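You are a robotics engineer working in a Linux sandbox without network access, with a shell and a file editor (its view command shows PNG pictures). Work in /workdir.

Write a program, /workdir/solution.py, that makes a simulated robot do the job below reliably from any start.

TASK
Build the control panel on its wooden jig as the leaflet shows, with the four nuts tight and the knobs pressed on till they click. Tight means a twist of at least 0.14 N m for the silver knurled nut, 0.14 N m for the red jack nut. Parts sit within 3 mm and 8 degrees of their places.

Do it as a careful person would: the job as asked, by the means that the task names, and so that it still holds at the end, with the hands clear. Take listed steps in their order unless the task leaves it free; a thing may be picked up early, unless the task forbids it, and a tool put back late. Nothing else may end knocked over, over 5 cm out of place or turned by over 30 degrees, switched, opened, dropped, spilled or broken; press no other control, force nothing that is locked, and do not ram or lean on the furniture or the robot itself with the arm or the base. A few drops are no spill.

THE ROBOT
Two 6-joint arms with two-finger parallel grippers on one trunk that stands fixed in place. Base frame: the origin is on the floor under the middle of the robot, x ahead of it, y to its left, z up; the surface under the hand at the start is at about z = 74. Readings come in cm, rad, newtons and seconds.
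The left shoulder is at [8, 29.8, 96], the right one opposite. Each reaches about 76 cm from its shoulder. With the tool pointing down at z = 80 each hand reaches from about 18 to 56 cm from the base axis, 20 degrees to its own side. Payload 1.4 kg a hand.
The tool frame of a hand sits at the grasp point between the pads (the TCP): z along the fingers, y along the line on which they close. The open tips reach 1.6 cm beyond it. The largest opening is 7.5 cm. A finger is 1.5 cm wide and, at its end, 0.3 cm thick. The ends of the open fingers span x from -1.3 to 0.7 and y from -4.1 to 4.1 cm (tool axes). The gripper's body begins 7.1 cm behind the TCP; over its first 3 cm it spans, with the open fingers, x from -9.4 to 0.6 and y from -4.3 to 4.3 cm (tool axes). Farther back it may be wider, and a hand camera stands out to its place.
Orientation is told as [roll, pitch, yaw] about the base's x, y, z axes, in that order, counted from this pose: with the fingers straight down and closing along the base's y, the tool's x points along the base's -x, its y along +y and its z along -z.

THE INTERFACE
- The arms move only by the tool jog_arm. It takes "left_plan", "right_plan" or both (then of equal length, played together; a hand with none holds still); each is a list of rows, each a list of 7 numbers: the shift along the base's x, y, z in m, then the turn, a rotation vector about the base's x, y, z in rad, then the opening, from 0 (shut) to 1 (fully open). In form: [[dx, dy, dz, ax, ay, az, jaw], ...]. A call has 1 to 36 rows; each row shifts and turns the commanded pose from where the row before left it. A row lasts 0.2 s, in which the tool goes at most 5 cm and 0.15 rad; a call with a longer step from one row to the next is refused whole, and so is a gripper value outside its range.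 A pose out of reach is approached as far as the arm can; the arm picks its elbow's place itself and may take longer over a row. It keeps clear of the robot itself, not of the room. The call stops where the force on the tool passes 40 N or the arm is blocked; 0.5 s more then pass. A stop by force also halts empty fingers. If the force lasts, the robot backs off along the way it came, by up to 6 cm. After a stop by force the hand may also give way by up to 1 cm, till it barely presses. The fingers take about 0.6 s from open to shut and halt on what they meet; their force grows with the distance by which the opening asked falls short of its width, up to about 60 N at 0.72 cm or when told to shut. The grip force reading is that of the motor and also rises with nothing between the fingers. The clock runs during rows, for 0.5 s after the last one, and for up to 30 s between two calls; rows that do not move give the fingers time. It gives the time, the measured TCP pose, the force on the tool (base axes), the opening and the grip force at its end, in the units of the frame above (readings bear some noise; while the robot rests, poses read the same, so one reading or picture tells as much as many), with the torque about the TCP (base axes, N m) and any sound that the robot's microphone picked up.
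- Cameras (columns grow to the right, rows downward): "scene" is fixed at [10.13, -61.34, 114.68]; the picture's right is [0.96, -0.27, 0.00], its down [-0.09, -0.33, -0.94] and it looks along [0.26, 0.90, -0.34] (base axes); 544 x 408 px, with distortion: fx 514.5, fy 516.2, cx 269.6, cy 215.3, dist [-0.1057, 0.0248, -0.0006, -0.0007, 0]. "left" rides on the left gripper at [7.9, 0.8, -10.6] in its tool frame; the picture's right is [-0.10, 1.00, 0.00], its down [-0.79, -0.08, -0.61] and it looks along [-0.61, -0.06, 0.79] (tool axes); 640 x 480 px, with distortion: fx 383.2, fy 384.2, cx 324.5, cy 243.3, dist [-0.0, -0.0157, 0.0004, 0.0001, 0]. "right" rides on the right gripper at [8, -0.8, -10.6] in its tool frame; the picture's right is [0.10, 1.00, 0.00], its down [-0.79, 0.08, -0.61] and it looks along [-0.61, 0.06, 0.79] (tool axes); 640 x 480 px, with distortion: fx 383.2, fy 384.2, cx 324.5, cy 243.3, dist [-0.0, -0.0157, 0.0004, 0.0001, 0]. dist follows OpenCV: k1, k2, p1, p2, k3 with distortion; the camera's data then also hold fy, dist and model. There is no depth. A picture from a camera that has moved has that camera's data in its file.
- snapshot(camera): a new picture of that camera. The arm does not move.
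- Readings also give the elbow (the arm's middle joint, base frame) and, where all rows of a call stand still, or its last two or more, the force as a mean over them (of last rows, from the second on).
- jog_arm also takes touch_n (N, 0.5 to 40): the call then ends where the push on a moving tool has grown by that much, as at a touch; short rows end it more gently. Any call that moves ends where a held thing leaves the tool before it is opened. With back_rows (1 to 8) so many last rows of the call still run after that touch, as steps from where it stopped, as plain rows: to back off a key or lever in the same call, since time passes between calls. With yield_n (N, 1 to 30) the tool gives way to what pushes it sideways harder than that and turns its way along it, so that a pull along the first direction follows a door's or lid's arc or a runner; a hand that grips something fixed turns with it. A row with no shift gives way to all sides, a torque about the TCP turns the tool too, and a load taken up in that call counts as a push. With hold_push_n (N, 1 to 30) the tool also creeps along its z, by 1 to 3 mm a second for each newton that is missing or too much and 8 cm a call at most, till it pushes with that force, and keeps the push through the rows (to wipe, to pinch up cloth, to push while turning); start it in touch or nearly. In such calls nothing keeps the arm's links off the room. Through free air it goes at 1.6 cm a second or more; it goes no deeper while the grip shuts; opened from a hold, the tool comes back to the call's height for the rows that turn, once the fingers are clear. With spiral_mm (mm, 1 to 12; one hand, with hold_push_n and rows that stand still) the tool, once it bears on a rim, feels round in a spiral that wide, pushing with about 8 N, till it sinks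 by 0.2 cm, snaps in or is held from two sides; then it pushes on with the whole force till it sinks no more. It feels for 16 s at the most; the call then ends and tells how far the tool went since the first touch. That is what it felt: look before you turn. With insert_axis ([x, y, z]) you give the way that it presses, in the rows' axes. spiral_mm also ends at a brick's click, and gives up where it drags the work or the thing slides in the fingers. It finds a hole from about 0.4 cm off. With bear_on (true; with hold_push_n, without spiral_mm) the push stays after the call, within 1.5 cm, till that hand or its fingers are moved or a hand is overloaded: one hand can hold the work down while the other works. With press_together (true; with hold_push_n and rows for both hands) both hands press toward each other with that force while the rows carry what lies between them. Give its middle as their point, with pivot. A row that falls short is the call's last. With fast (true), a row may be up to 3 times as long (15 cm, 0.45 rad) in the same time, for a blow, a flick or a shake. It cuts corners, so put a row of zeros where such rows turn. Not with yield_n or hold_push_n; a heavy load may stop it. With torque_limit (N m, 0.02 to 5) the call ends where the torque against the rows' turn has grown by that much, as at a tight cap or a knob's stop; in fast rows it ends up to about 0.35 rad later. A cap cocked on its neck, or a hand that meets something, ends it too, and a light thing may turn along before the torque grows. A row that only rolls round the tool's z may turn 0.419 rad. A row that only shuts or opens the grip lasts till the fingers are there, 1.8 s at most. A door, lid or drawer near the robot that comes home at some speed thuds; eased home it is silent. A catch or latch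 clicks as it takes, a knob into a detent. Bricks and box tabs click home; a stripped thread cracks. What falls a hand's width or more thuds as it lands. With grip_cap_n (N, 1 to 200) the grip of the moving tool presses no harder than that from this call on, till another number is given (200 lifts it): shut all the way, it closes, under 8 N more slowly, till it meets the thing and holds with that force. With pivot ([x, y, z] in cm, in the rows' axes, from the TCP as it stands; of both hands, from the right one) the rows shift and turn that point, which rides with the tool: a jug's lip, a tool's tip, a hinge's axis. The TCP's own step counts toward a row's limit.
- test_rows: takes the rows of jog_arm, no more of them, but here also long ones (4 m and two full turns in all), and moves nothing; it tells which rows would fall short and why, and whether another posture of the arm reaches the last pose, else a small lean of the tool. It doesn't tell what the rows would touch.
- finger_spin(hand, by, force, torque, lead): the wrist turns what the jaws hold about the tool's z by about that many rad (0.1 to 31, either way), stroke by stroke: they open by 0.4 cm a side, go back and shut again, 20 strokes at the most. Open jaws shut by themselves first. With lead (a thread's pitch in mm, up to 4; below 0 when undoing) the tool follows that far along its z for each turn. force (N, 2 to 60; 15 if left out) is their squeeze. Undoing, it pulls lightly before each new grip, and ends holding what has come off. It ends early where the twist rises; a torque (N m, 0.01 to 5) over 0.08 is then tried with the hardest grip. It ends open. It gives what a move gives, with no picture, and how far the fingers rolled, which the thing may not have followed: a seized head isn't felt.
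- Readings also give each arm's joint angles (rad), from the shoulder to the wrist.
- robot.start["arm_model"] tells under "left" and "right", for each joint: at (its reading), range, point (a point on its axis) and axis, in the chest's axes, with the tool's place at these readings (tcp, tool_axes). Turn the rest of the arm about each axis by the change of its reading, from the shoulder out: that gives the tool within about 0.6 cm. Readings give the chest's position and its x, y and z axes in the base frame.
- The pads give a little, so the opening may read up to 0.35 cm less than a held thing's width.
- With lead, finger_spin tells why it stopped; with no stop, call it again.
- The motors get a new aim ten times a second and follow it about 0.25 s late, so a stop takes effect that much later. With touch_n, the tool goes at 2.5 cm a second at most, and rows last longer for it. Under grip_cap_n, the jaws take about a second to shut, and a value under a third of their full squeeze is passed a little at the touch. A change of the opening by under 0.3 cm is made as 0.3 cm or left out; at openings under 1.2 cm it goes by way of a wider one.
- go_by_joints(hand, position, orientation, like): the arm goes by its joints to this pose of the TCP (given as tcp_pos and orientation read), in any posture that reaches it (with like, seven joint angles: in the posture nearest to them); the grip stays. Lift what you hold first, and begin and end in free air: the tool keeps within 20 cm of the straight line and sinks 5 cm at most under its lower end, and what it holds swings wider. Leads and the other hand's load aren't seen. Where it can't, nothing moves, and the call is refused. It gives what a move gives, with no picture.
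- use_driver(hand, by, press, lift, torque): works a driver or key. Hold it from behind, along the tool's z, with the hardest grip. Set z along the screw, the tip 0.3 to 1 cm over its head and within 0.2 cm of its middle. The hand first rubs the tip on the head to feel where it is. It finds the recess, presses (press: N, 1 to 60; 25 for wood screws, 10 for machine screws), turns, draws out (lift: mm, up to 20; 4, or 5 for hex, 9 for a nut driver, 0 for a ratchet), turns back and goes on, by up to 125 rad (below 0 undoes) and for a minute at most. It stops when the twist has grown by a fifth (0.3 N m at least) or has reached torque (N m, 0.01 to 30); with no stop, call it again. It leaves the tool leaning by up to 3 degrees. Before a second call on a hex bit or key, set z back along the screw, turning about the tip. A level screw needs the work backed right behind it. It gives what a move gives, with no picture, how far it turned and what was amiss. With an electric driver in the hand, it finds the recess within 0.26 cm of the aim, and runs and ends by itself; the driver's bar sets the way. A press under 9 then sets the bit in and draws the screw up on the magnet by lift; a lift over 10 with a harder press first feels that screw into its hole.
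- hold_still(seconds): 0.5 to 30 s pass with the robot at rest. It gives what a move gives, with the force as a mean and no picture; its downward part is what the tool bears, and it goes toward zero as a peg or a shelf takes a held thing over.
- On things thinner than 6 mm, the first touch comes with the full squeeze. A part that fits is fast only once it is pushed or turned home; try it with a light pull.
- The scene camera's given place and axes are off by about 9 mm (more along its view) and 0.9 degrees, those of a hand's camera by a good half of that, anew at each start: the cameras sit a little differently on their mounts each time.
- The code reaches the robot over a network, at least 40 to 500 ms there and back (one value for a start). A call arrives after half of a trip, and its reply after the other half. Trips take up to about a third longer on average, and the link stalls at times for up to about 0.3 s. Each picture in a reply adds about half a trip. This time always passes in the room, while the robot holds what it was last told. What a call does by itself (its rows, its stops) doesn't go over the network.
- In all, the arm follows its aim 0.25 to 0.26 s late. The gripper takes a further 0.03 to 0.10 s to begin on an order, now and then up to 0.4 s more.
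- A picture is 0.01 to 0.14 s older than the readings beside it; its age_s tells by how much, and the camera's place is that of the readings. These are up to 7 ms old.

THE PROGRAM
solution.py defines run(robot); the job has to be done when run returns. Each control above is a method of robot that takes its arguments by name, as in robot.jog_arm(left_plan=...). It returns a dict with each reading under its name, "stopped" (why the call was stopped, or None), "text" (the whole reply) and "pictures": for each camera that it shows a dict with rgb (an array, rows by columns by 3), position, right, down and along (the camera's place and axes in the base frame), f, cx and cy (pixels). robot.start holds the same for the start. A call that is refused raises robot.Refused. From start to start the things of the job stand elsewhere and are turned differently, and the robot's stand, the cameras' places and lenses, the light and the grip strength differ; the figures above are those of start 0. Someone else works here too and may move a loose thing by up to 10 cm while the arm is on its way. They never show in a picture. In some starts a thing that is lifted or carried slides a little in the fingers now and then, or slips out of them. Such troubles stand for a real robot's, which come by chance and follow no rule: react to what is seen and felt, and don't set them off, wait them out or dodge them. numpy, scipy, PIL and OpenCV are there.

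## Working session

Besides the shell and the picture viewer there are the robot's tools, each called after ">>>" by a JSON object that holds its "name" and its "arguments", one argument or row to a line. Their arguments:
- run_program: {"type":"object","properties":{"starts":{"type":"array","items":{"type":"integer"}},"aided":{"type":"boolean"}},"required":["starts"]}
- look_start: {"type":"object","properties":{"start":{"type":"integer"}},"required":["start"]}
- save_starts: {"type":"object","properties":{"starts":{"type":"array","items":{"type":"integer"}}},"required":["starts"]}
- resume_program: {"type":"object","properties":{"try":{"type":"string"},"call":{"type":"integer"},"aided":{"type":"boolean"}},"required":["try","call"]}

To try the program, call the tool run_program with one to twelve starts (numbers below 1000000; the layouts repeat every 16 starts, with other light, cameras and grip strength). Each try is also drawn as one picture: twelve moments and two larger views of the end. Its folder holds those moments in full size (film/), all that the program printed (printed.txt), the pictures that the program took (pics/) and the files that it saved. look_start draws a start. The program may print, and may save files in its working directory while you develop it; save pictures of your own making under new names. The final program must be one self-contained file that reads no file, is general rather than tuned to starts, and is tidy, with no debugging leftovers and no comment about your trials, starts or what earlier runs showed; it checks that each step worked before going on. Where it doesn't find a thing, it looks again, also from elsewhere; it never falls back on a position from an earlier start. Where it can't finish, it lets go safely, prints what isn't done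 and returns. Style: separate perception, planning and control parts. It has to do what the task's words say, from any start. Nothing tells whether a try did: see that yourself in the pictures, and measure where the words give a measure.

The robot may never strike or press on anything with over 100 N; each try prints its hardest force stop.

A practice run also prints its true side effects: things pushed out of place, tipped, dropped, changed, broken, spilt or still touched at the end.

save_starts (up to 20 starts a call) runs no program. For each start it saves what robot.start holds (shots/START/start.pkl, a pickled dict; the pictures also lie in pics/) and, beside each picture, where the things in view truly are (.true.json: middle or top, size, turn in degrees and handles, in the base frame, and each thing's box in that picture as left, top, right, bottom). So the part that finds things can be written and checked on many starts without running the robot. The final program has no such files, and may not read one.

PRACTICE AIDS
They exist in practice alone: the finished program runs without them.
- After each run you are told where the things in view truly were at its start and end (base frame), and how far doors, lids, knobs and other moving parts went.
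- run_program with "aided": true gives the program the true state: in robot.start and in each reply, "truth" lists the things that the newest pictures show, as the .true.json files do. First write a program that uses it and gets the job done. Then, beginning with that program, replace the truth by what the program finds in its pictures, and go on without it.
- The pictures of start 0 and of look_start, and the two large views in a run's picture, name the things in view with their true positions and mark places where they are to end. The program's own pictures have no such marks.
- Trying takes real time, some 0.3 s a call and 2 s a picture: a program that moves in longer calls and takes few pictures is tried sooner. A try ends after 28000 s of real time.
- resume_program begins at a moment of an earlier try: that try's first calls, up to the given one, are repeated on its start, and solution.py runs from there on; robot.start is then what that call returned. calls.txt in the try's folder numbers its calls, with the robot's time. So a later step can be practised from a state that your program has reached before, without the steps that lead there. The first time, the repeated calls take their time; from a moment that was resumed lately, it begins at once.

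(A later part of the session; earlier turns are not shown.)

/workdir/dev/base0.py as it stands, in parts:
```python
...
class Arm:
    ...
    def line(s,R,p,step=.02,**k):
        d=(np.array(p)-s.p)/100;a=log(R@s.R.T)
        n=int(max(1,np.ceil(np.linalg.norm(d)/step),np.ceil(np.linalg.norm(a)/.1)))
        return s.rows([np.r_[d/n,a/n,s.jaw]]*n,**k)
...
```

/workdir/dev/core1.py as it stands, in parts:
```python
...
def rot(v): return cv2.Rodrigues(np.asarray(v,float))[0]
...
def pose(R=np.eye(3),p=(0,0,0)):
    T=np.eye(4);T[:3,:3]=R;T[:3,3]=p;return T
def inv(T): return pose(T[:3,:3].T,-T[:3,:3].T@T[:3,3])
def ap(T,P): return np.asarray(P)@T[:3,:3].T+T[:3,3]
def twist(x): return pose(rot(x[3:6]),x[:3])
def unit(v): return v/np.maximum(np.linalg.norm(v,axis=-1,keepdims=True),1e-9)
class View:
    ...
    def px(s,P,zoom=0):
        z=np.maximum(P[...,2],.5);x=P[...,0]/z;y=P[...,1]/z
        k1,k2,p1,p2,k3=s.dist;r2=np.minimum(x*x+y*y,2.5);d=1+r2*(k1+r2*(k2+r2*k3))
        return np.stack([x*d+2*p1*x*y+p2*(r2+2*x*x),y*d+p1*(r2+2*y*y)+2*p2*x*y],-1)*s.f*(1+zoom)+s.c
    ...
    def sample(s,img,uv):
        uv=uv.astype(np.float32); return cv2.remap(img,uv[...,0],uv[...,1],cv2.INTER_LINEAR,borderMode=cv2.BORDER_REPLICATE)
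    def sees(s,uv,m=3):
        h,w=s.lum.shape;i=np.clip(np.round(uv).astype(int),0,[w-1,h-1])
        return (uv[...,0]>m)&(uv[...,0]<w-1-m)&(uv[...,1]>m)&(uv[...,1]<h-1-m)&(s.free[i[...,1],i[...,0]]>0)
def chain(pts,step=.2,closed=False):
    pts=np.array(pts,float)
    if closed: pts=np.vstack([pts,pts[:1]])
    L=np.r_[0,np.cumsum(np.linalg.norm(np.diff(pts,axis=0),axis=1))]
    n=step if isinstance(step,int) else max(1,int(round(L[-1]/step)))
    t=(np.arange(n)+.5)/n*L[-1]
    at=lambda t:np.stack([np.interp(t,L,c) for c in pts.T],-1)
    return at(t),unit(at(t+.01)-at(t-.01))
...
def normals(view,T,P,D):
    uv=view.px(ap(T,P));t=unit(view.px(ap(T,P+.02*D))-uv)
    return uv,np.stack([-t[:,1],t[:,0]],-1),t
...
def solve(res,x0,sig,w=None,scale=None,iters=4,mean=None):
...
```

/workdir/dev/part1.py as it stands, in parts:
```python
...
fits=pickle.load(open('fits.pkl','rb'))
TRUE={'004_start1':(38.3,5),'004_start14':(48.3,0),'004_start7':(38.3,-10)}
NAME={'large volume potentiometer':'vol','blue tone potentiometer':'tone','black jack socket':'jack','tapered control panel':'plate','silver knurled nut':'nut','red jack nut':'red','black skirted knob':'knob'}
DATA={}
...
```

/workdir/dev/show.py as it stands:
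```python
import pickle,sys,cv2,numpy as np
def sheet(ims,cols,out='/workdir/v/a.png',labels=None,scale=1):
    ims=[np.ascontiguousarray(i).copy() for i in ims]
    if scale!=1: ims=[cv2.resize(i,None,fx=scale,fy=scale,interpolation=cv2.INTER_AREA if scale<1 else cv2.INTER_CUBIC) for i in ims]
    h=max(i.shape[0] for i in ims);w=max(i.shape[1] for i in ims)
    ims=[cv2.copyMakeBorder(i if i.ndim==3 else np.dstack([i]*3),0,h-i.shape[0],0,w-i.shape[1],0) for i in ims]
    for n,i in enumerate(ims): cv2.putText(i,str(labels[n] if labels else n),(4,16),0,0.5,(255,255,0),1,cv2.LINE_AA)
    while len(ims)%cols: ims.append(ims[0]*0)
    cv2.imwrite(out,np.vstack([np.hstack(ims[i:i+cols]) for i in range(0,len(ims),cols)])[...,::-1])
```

View /workdir/v/a.png

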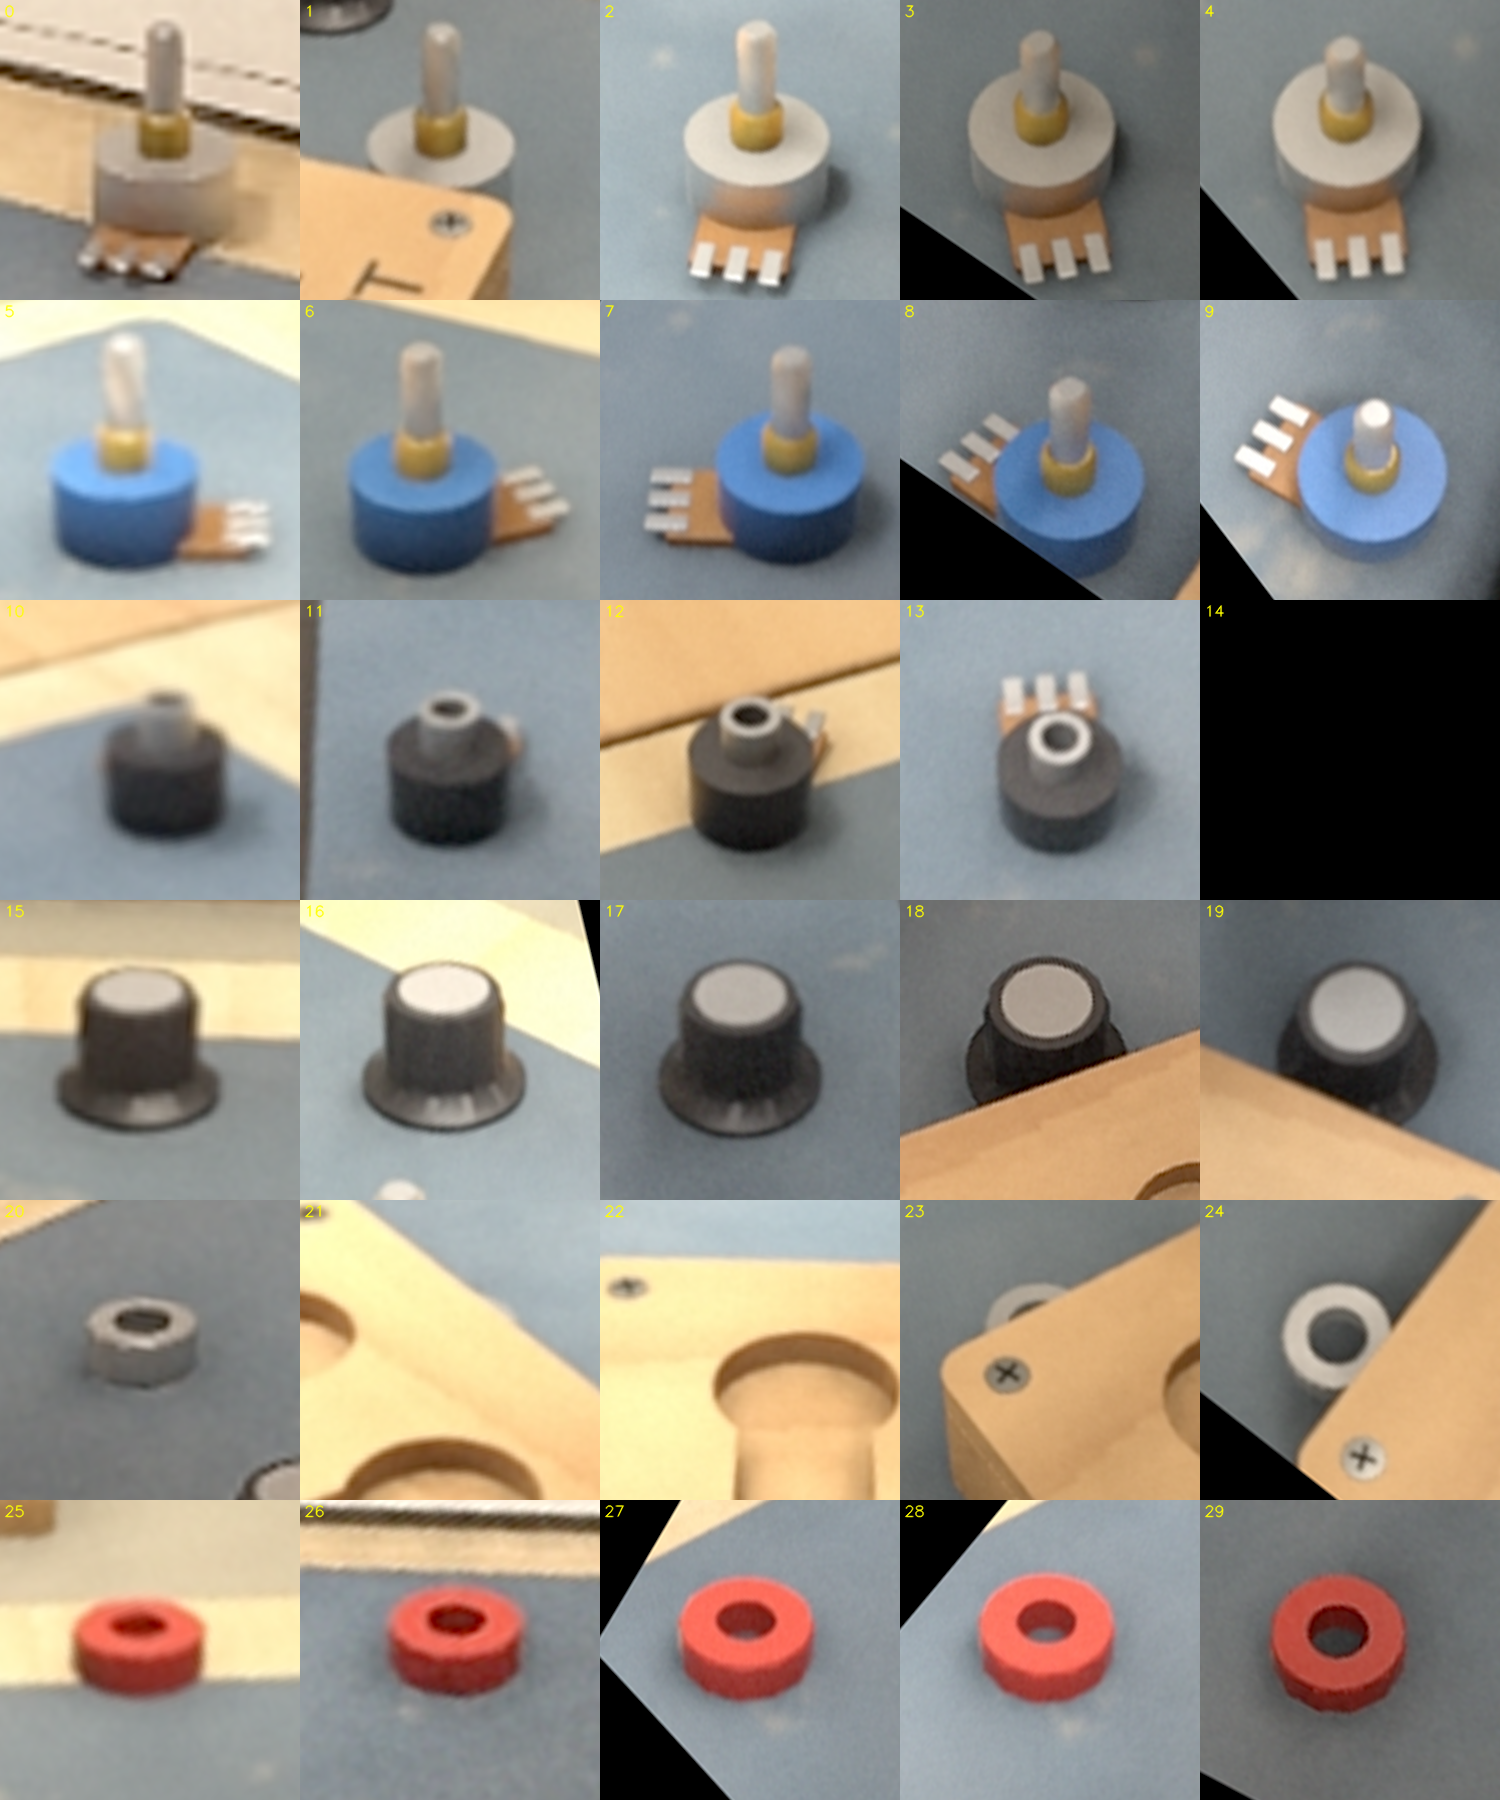

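```bash
cd /workdir/dev; cat > part2.py <<'E'
from part1 import *
def shape(kind,p):
    # frusta (r0,z0,r1,z1), rings (r,z), flat outlines
    flat=[]
    if kind in('vol','tone','jack'):
        fr=[(p['R'],0,p['R'],p['H']),(p['rb'],p['H'],p['rb'],p['hb'])];rings=[(p['R'],0),(p['R'],p['H']),(p['rb'],p['H']),(p['rb'],p['hb'])]
        if kind=='jack': rings.append((p['ri'],p['hb']))
        else: fr.append((p['rs'],p['hb'],p['rs'],p['hs']));rings.append((p['rt'],p['ht']))
        w,l,z=p['tw'],p['tl'],p['tz']
        flat=[[(1.0,w,z),(l,w,z)],[(1.0,-w,z),(l,-w,z)]]
        for y in(-p['lp'],0,p['lp']):
            a,b,h,z=p['l0'],p['l1'],p['lw'],p['lz']
            flat+=[[(a,y+h,z),(b,y+h,z)],[(a,y-h,z),(b,y-h,z)],[(a,y-.07,z),(a,y+.07,z)],[(b,y-.07,z),(b,y+.07,z)]]
    elif kind=='knob':
        fr=[(p['R'],0,p['R'],.08),(p['R'],.08,p['rb'],.4),(p['rb'],.4,p['rb2'],p['H']-.1)];rings=[(p['R'],p['z0']),(p['rc'],p['H']),(p['rt'],p['H']-.05)]
    else: fr=[(p['R'],0,p['R'],p['H'])];rings=[(p['R'],0),(p['R'],p['H']),(p['ri'],p['H'])]
    return fr,rings,flat
def contour(sh,eye):
    fr,rings,flat=sh;P=[];D=[];G=[]
    a=np.arange(36)*np.pi/18
    for g,(r,z) in enumerate(rings): P.append(np.c_[r*np.cos(a),r*np.sin(a),z+0*a]);D.append(np.c_[-np.sin(a),np.cos(a),0*a]);G+=[g]*36
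    rho,ph=np.hypot(*eye[:2]),np.arctan2(eye[1],eye[0])
    for r0,z0,r1,z1 in fr:
        c=(r0+(r1-r0)/(z1-z0)*(eye[2]-z0))/rho
        if z1-z0<.35: continue
        for s in(1,-1):
            f=ph+s*np.arccos(np.clip(c,-1,1));u=np.array([np.cos(f),np.sin(f)])
            x,d=chain([np.r_[r0*u,z0],np.r_[r1*u,z1]],5);P.append(x);D.append(d);G+=[10]*5
    for f in flat: x,d=chain(f,3);P.append(x);D.append(d);G+=[20]*3
    return np.vstack(P),np.vstack(D),np.array(G)
def visible(sh,P,eye):
    S=P[:,None]+unit(eye-P)[:,None]*np.arange(.06,3,.08)[None,:,None];r=np.hypot(S[...,0],S[...,1]);z=S[...,2];hid=np.zeros(len(P),bool)
    for r0,z0,r1,z1 in sh[0]: hid|=((z>z0)&(z<z1)&(r<r0+(r1-r0)*(z-z0)/(z1-z0)-.015)).any(1)
    return ~hid
def csearch(v,uv,n,t,reach):
    s=np.arange(-reach-1.5,reach+1.51,.5);g=uv[:,None]+s[None,:,None]*n[:,None]
    p=sum(v.sample(v.rgb,g+k*t[:,None]) for k in (-1,0,1))/3
    resp=np.linalg.norm(p[:,4:]-p[:,:-4],axis=-1);s=s[2:-2]
    pk=(resp[:,1:-1]>=resp[:,2:])&(resp[:,1:-1]>=resp[:,:-2])
    k=np.argmax(pk*resp[:,1:-1]*np.exp(-.5*(s[1:-1]/reach*1.5)**2),1)+1;i=np.arange(len(k))
    a,b,c=resp[i,k-1],resp[i,k],resp[i,k+1];ok=pk[i,k-1]
    return s[k]+.25*(a-c)/np.minimum(a-2*b+c,-1e-6)*ok,np.where(ok,b,0)
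TAB=dict(tw=.8,tl=2.05,tz=.25,lp=.57,l0=1.7,l1=2.35,lw=.14,lz=.4)
PP={'tone':dict(R=1.18,H=1.2,rb=.44,hb=1.85,rs=.3,hs=3.5,rt=.25,ht=3.6,**TAB),'jack':dict(R=.98,H=1.2,rb=.48,hb=2.1,ri=.28,**TAB),
 'knob':dict(R=1.33,rb=.97,rb2=.95,H=1.8,z0=.05,rc=.75,rt=.9),'nut':dict(R=.87,H=.75,ri=.46),'red':dict(R=1.07,H=.75,ri=.48)}
PP['vol']=dict(PP['tone'])
def jighides(Pw,eye):
    S=Pw[:,None]+unit(eye-Pw)[:,None]*np.arange(0,8,.2)[None,:,None]
    return ((np.abs(S[...,0])<4.1)&(np.abs(S[...,1])<10.2)&(S[...,2]<.1)).any(1)
if __name__=='__main__':
  ims=[]
  for kind in ['tone','vol','jack','knob','nut','red']:
    par=PP[kind];keys=list(par);inst=[]
    for run,(V,th) in DATA.items():
        for t in th:
            if NAME[t['name']]!=kind: continue
            a=np.radians(t['yaw']-90)*(kind in('tone','vol','jack'));off={'jack':.68,'vol':.58,'tone':.58}.get(kind,0)
            p=np.r_[np.array(t['centre'][:2])-TRUE[run]-off*np.array([np.cos(a),np.sin(a)]),-2.55,a]
            vs=[v for v in V if v.sees(v.px(ap(v.T,p[:3]))[None],25)[0] and np.linalg.norm(ap(v.T,p[:3]))<27 and not(run=='004_start14' and v.side=='right')]
            if len(vs)>=4: inst.append((run,p,vs[:14],p.copy()))
    x=np.r_[[par[k] for k in keys],np.concatenate([i[1] for i in inst])];nk=len(keys)
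    TT=lambda y:pose(rot([0,0,y[3]]),y[:3])
    for reach in(4,3,2,1.5):
        obs=[];sh=shape(kind,dict(zip(keys,x)))
        for j,(run,p,vs,_) in enumerate(inst):
            To=TT(x[nk+4*j:nk+4*j+4])
            for v in vs:
                T=v.T@To;eye=inv(T)[:3,3];P,D,G=contour(sh,eye);uv,n,t=normals(v,T,P,D)
                m=visible(sh,P,eye)&v.sees(uv)&~jighides(ap(To,P),inv(v.T)[:3,3])
                if m.sum()<20: continue
                off,st=csearch(v,uv[m],n[m],t[m],reach);obs.append((j,v,eye,m,uv[m]+off[:,None]*n[m],n[m],np.clip(st/40,0,1)**2))
        def res(x):
            sh=shape(kind,dict(zip(keys,x)));cache={}
            return np.concatenate([((v.px(ap(v.T@TT(x[nk+4*j:nk+4*j+4]),contour(sh,eye)[0][m]))-tg)*n).sum(1) for j,v,eye,m,tg,n,w in obs])
        x,H=solve(res,x,np.r_[[.01 if reach>3 else .1]*nk,[.3]*(len(x)-nk)],np.concatenate([o[-1] for o in obs]),scale=reach*.5,iters=1)
    print(kind,dict(zip(keys,np.round(x[:nk],3).tolist())),'med',np.median(np.abs(res(x))).round(2))
    for j,i in enumerate(inst): print('   ',i[0],i[3][:2],x[nk+4*j:nk+4*j+4]-i[3],len(i[2]))
    obs.sort(key=lambda o:np.linalg.norm(o[2]))
    for j,v,eye,m,tg,n,w in obs[:4]:
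        uv=v.px(ap(v.T@TT(x[nk+4*j:nk+4*j+4]),contour(shape(kind,dict(zip(keys,x))),eye)[0][m]));c=uv.mean(0).astype(int)-50
        im=cv2.resize(cv2.copyMakeBorder(v.rgb.astype(np.uint8),60,60,60,60,0)[c[1]+60:c[1]+160,c[0]+60:c[0]+160],None,fx=3,fy=3,interpolation=cv2.INTER_CUBIC)
        for u in uv: cv2.circle(im,tuple(np.round(((u-c)*3+1)*16).astype(int)),10,(0,255,0),-1,cv2.LINE_AA,4)
        ims.append(im)
  sheet(ims,6)
E
time python3 part2.py
```

```text
tone {'R': 1.203, 'H': 1.245, 'rb': 0.44, 'hb': 1.499, 'rs': 0.301, 'hs': 3.5, 'rt': 0.209, 'ht': 3.442, 'tw': 0.782, 'tl': 2.05, 'tz': 0.145, 'lp': 0.553, 'l0': 1.647, 'l1': 2.348, 'lw': 0.144, 'lz': 0.279} med 0.25
    004_start1 [ 6.526 -0.719] [ 0.164 -0.011  0.232 -0.003] 11
    004_start7 [ 4.607 13.508] [0.165 0.028 0.218 0.144] 8
vol {'R': 1.206, 'H': 1.37, 'rb': 0.444, 'hb': 1.858, 'rs': 0.303, 'hs': 3.5, 'rt': 0.206, 'ht': 3.56, 'tw': 0.786, 'tl': 2.05, 'tz': 0.278, 'lp': 0.551, 'l0': 1.649, 'l1': 2.37, 'lw': 0.149, 'lz': 0.397} med 0.18
    004_start14 [-1.252 13.889] [ 0.141  0.048  0.11  -0.002] 5Traceback (most recent call last):
  File "/workdir/dev/part2.py", line 61, in <module>
    x=np.r_[[par[k] for k in keys],np.concatenate([i[1] for i in inst])];nk=len(keys)
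                                   ~~~~~~~~~~~~~~^^^^^^^^^^^^^^^^^^^^^^
ValueError: need at least one array to concatenate

real	0m4.491s
user	0m4.743s
sys	0m0.404s
```

View /workdir/v/a.png

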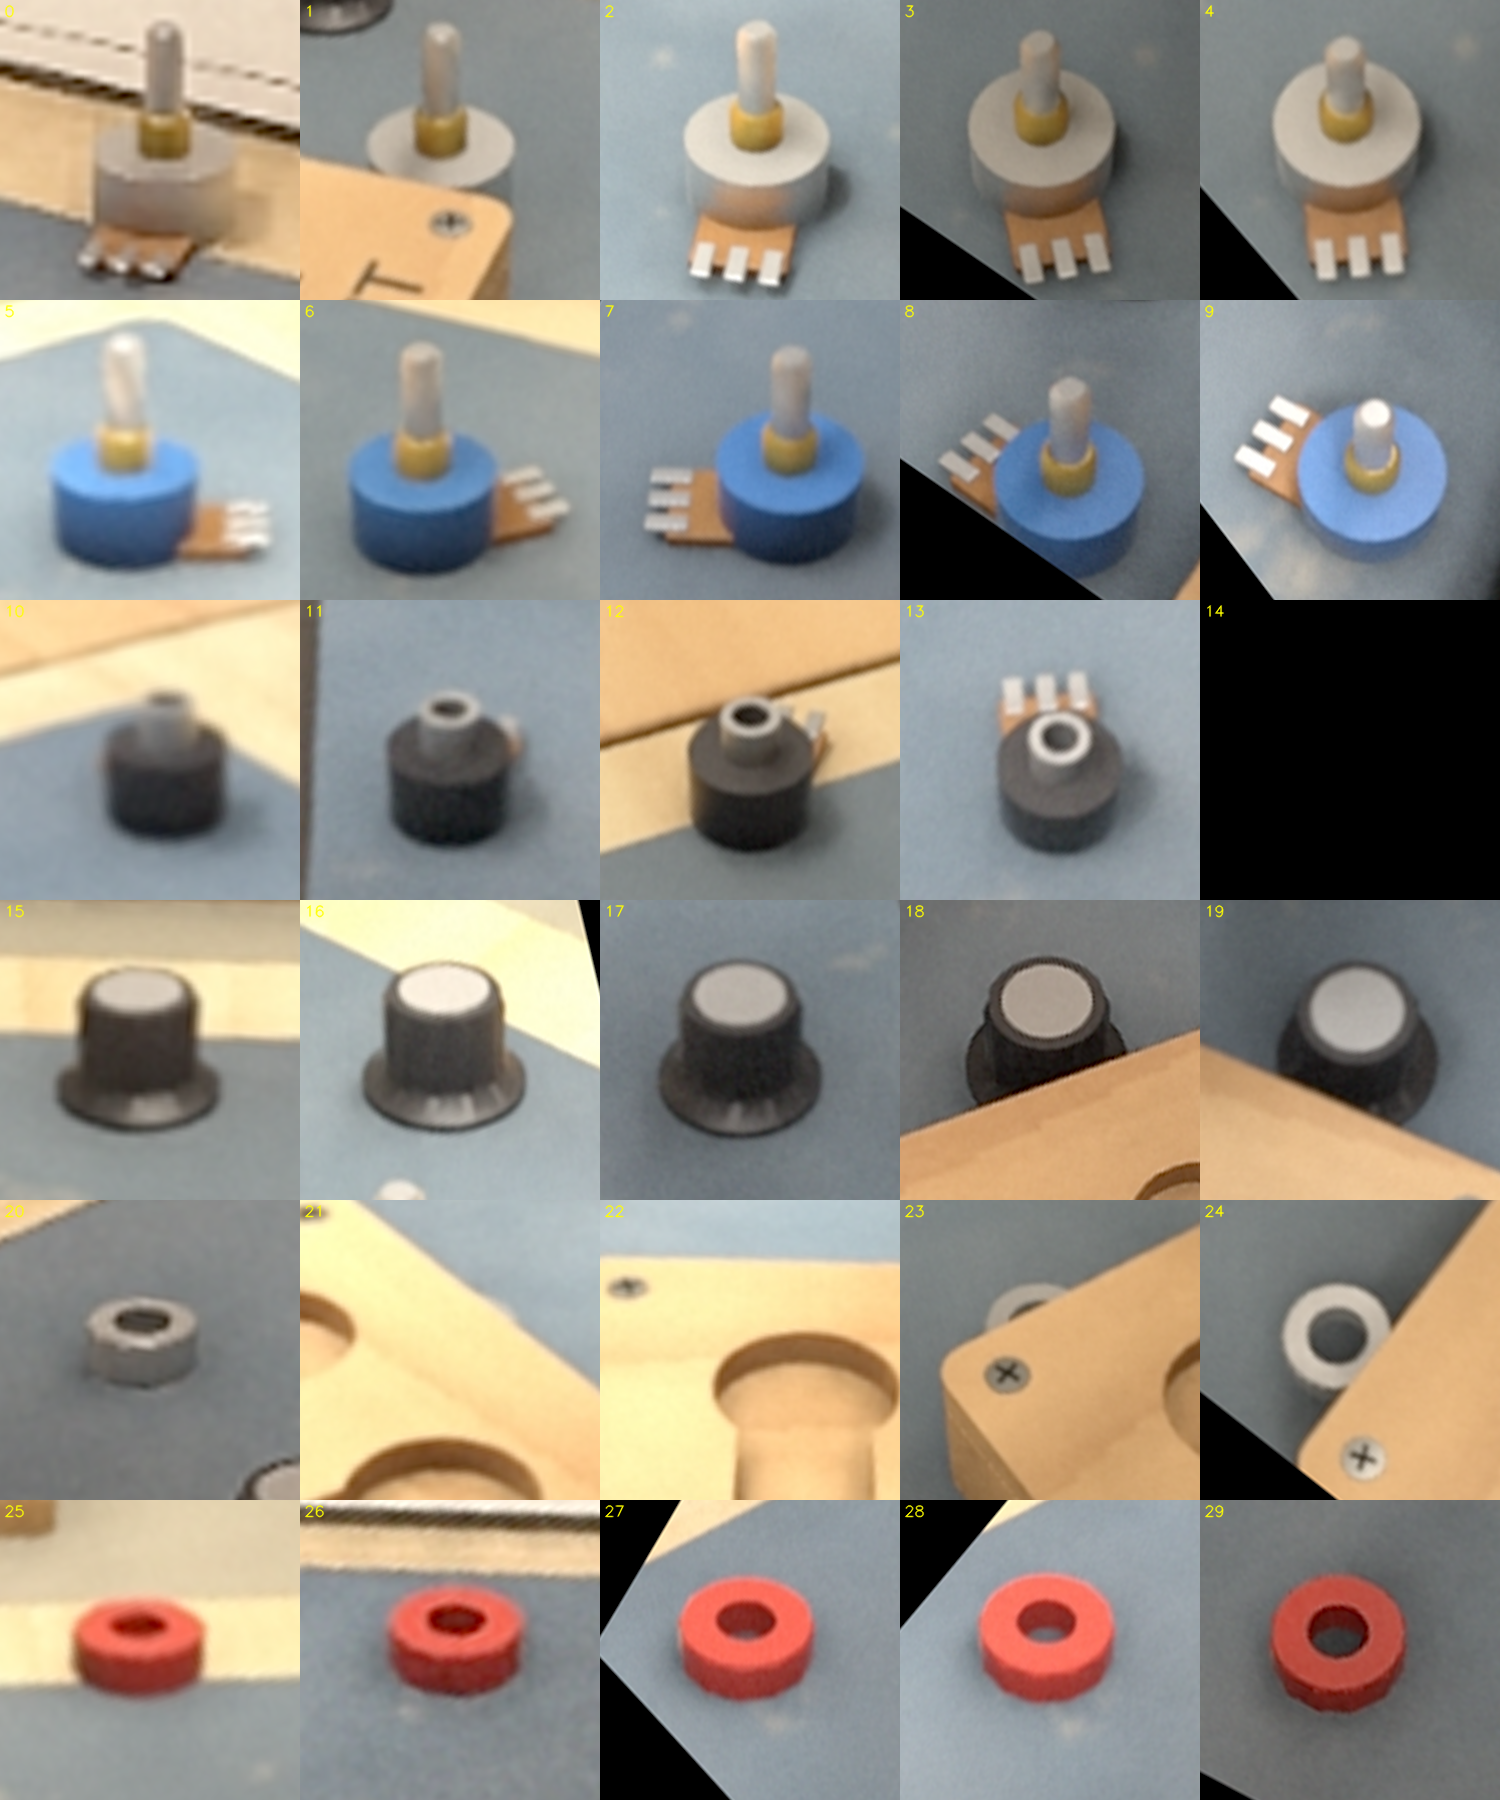

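```bash
cd /workdir/dev; sed -i "s/(38.3,5)/(38.1,5)/; s/(48.3,0)/(48.1,0)/; s/(38.3,-10)/(38.1,-10)/" part1.py; sed -i "s/-2.55,a/-2.4,a/; s/<27 and/<34 and/; s/len(vs)>=4/len(vs)>=3/; s/H=1.2,rb=.44,hb=1.85/H=1.4,rb=.44,hb=2.0/; s/R=.98,H=1.2/R=1.0,H=1.4/; s/R=1.18/R=1.2/; s/rt=.25/rt=.21/; s/tz=.25/tz=.3/" part2.py; python3 part2.py
```

```text
tone {'R': 1.201, 'H': 1.256, 'rb': 0.435, 'hb': 1.848, 'rs': 0.3, 'hs': 3.5, 'rt': 0.21, 'ht': 3.455, 'tw': 0.797, 'tl': 2.05, 'tz': 0.185, 'lp': 0.553, 'l0': 1.657, 'l1': 2.352, 'lw': 0.156, 'lz': 0.29} med 0.23
    004_start1 [ 6.726 -0.719] [-0.036 -0.011  0.068 -0.005] 14
    004_start14 [10.462 12.581] [ 0.02  -0.     0.05   0.002] 6
    004_start7 [ 4.807 13.508] [-0.037  0.03   0.052  0.004] 14
vol {'R': 1.205, 'H': 1.318, 'rb': 0.435, 'hb': 1.899, 'rs': 0.3, 'hs': 3.5, 'rt': 0.209, 'ht': 3.508, 'tw': 0.78, 'tl': 2.05, 'tz': 0.224, 'lp': 0.552, 'l0': 1.644, 'l1': 2.368, 'lw': 0.151, 'lz': 0.339} med 0.21
    004_start14 [ -1.75 -12.56] [ 0.008  0.024 -0.008  0.001] 6
    004_start14 [-1.052 13.889] [-0.06   0.05   0.009 -0.002] 6
    004_start7 [17.967 11.721] [-0.005  0.04  -0.016 -0.006] 3
    004_start7 [-4.29 14.18] [ 0.047 -0.031  0.001 -0.007] 7
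jack {'R': 0.982, 'H': 1.275, 'rb': 0.461, 'hb': 1.984, 'ri': 0.272, 'tw': 0.818, 'tl': 2.05, 'tz': 0.219, 'lp': 0.552, 'l0': 1.644, 'l1': 2.345, 'lw': 0.154, 'lz': 0.334} med 0.25
    004_start1 [ 9.784 12.113] [-0.021 -0.025  0.027  0.004] 8
    004_start7 [14.823 16.279] [-0.036  0.005  0.041  0.011] 5
knob {'R': 1.346, 'rb': 0.946, 'rb2': 0.986, 'H': 1.859, 'z0': -0.034, 'rc': 0.711, 'rt': 0.711} med 0.2
    004_start1 [ 9.1 -7. ] [ 0.001 -0.059 -0.048 -0.001] 14
    004_start1 [ 3.1 17.4] [ 0.047 -0.025 -0.07  -0.   ] 5
    004_start1 [12.   5.8] [ 0.018  0.001 -0.053  0.001] 12
    004_start7 [ 11.2 -18. ] [-0.04   0.071  0.01  -0.   ] 4
    004_start7 [ 5.7 -6.3] [ 0.002 -0.036 -0.046  0.   ] 13
nut {'R': 0.849, 'H': 0.802, 'ri': 0.467} med 0.2
    004_start1 [  0.3 -14.8] [ 0.004 -0.012 -0.1   -0.001] 14
    004_start1 [  5.4 -15.1] [-0.028 -0.069 -0.094  0.001] 14
    004_start1 [ 11.3 -21.4] [ 0.045 -0.103 -0.099 -0.001] 3
    004_start14 [4.8 7.5] [ 0.025  0.036 -0.1   -0.001] 13
    004_start7 [  3.3 -12.6] [-0.034 -0.037 -0.091 -0.   ] 14
    004_start7 [ 12.2 -10.5] [-0.065 -0.001 -0.086  0.   ] 9
red {'R': 1.051, 'H': 0.745, 'ri': 0.463} med 0.21
    004_start1 [14.5 -2.6] [-0.032 -0.067 -0.009 -0.001] 12
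    004_start7 [11.2  8. ] [ 0.     0.006 -0.051  0.004] 13
```

View /workdir/v/a.png

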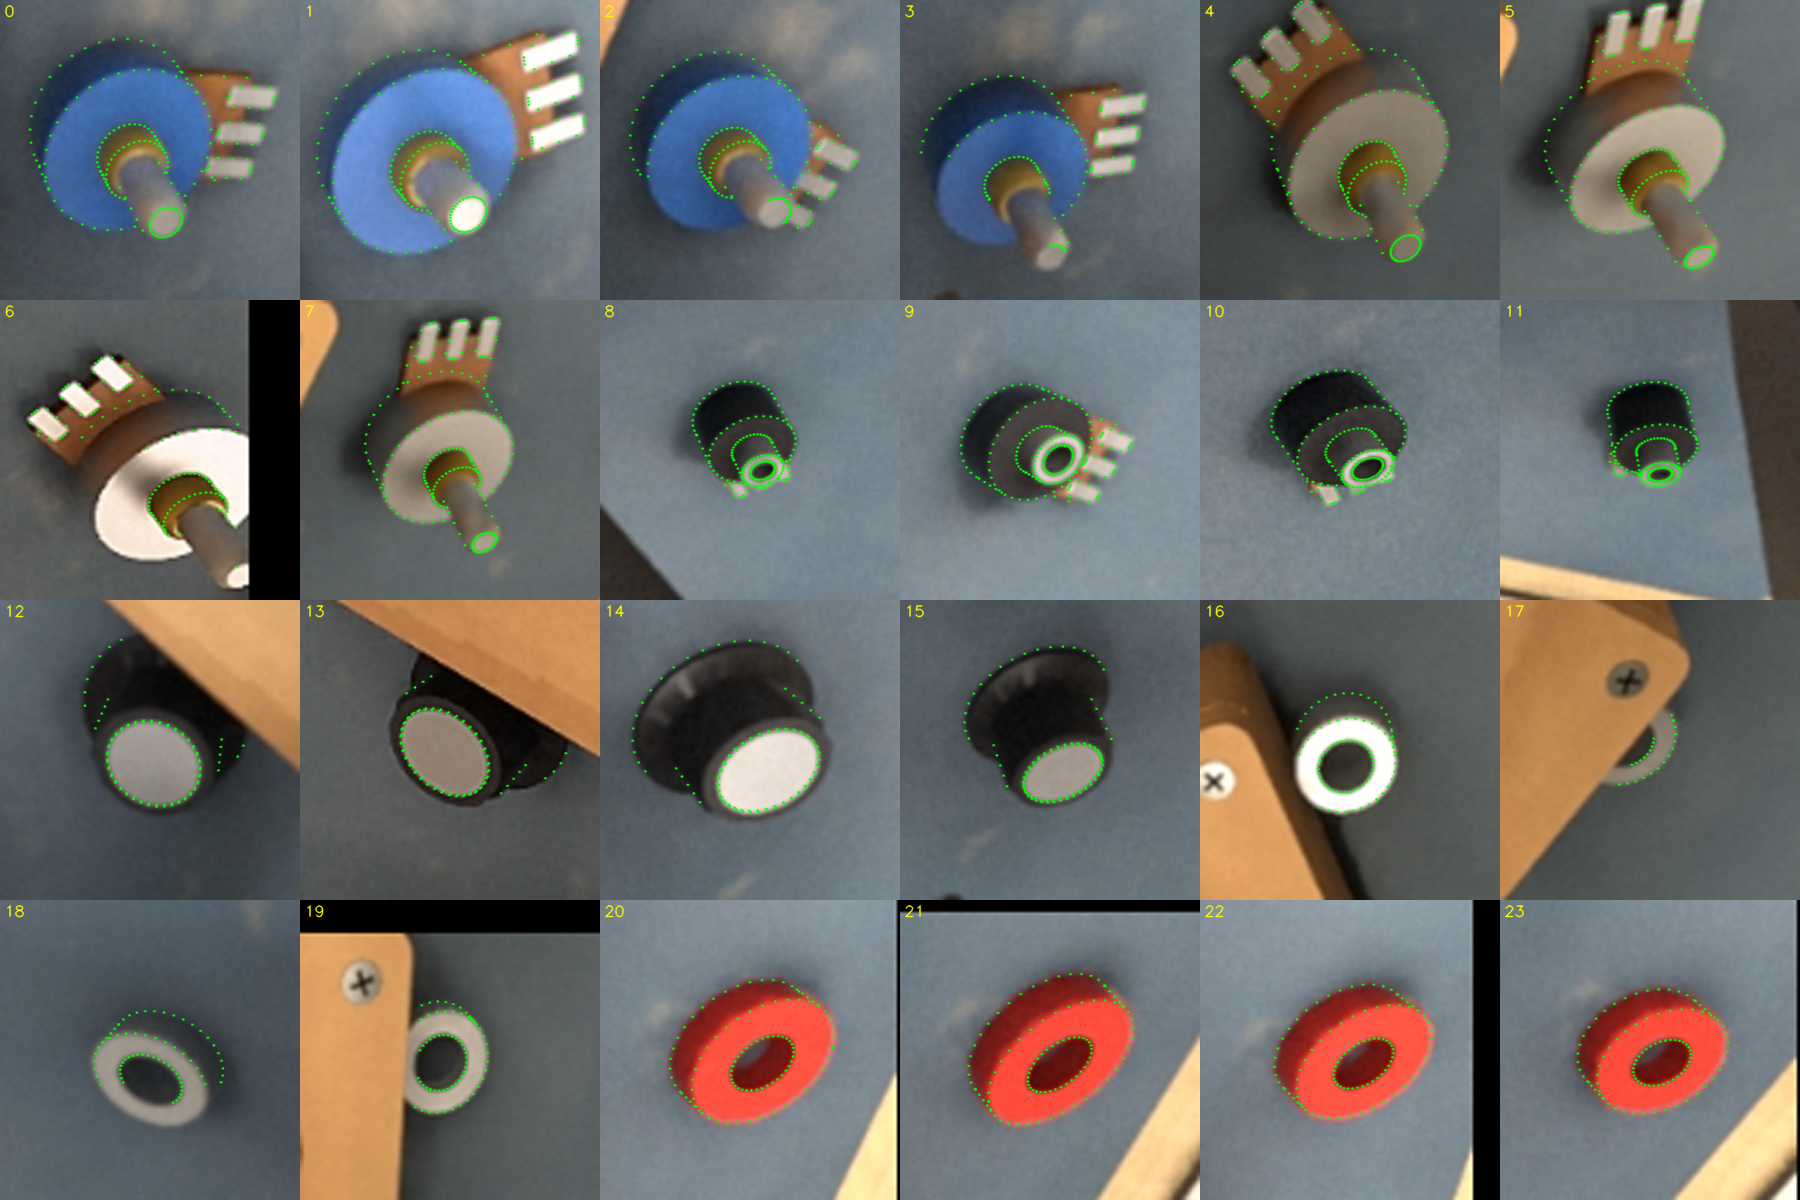

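```bash
cd /workdir/dev; cat > plate1.py <<'E'
from part2 import *
def pm(p):
    a,b,r1,r2,rh=p[:5];s=np.arcsin((r1-r2)/(a-b))
    A=arc((0,a),r1,-s,np.pi+s,60);B=arc((0,b),r2,np.pi+s,2*np.pi-s,60)
    C=[(A,30),(B,24),([A[-1],B[0]],50),([B[-1],A[0]],50)]+[(arc((p[6],(1.5-i)*p[5]),rh if i<3 else p[7],0,6.2832,60),16) for i in range(4)]
    o=[chain(*c) for c in C];z=lambda k:np.c_[np.vstack([x[k] for x in o]),np.zeros(218)]
    return z(0),z(1)
for run,p0 in (('004_start1',(27.1,2.8,-91)),('004_start14',(38.7,1.9,-89)),('004_start7',(32,-11.7,-91))):
    V=[v for v in DATA[run][0] if not(run=='004_start14' and v.side=='right')]
    x=np.r_[6.8,-7.2,2.05,1.6,.5,4.4,0,.5,p0[0]-TRUE[run][0],p0[1]-TRUE[run][1],-1.3 if run!='004_start7' else -2.3,0,0,np.radians(p0[2]+90)]
    for reach in(8,5,3,2,1.5):
        obs=[]
        for v in V:
            P,D=pm(x);T=v.T@twist(x[8:]);uv,n,t=normals(v,T,P,D);m=v.sees(uv)&~jighides(ap(twist(x[8:]),P),inv(v.T)[:3,3])
            if m.sum()<40: continue
            off,st=csearch(v,uv[m],n[m],t[m],reach);obs.append((v,m,uv[m]+off[:,None]*n[m],n[m],np.clip(st/60,0,1)**2))
        def res(x):
            P=ap(twist(x[8:]),pm(x)[0]);return np.concatenate([((v.px(ap(v.T,P[m]))-tg)*n).sum(1) for v,m,tg,n,w in obs])
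        x,H=solve(res,x,np.r_[[.2]*5,.001 if reach>3 else .1,.001,.2,[.3]*6],np.concatenate([o[-1] for o in obs]),scale=reach*.5,iters=2)
    print(run,x,len(obs),np.median(np.abs(res(x))))
ims=[]
for run,z in(('004_start7',-1.5),('004_start1',-2.5)):
    X,Y=np.meshgrid(np.arange(24,-22,-.05),np.arange(26,-34,-.065),indexing='ij');acc=0;wt=1e-30
    for v in DATA[run][0]:
        C=ap(v.T,np.stack([X,Y,X*0+z],-1));uv=v.px(C);e=inv(v.T)[:3,3];w=v.sees(uv)*(C[...,2]>1)*((e[2]-z)/np.linalg.norm(C,axis=-1))**12
        acc=acc+v.sample(v.rgb,uv)*w[...,None];wt=wt+w
    im=(acc/wt[...,None]).astype(np.uint8)
    for a in range(-20,24,5): cv2.line(im,(0,int((24-a)*20)),(2000,int((24-a)*20)),(0,255,0)); cv2.putText(im,str(a),(0,int((24-a)*20)),0,.5,(255,0,0))
    for a in range(-30,26,5): cv2.line(im,(int((26-a)/.065),0),(int((26-a)/.065),2000),(0,255,0)); cv2.putText(im,str(a),(int((26-a)/.065),40),0,.5,(255,0,0))
    ims.append(im)
sheet(ims,2)
E
python3 plate1.py
```

```text
004_start1 [  6.784  -7.394   2.105   1.492   0.505   4.404  -0.001   0.484 -10.997  -2.205  -1.304  -0.002  -0.001  -0.011] 22 0.2197893363671219
004_start14 [ 6.823 -7.413  2.079  1.476  0.503  4.397 -0.002  0.512 -9.383  1.93  -1.29  -0.001  0.009  0.021] 16 0.18318739976986256
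004_start7 [ 6.785 -7.417  2.088  1.479  0.516  4.403 -0.003  0.514 -6.119 -1.669 -2.266  0.002  0.004 -0.012] 33 0.14741535443394632
```

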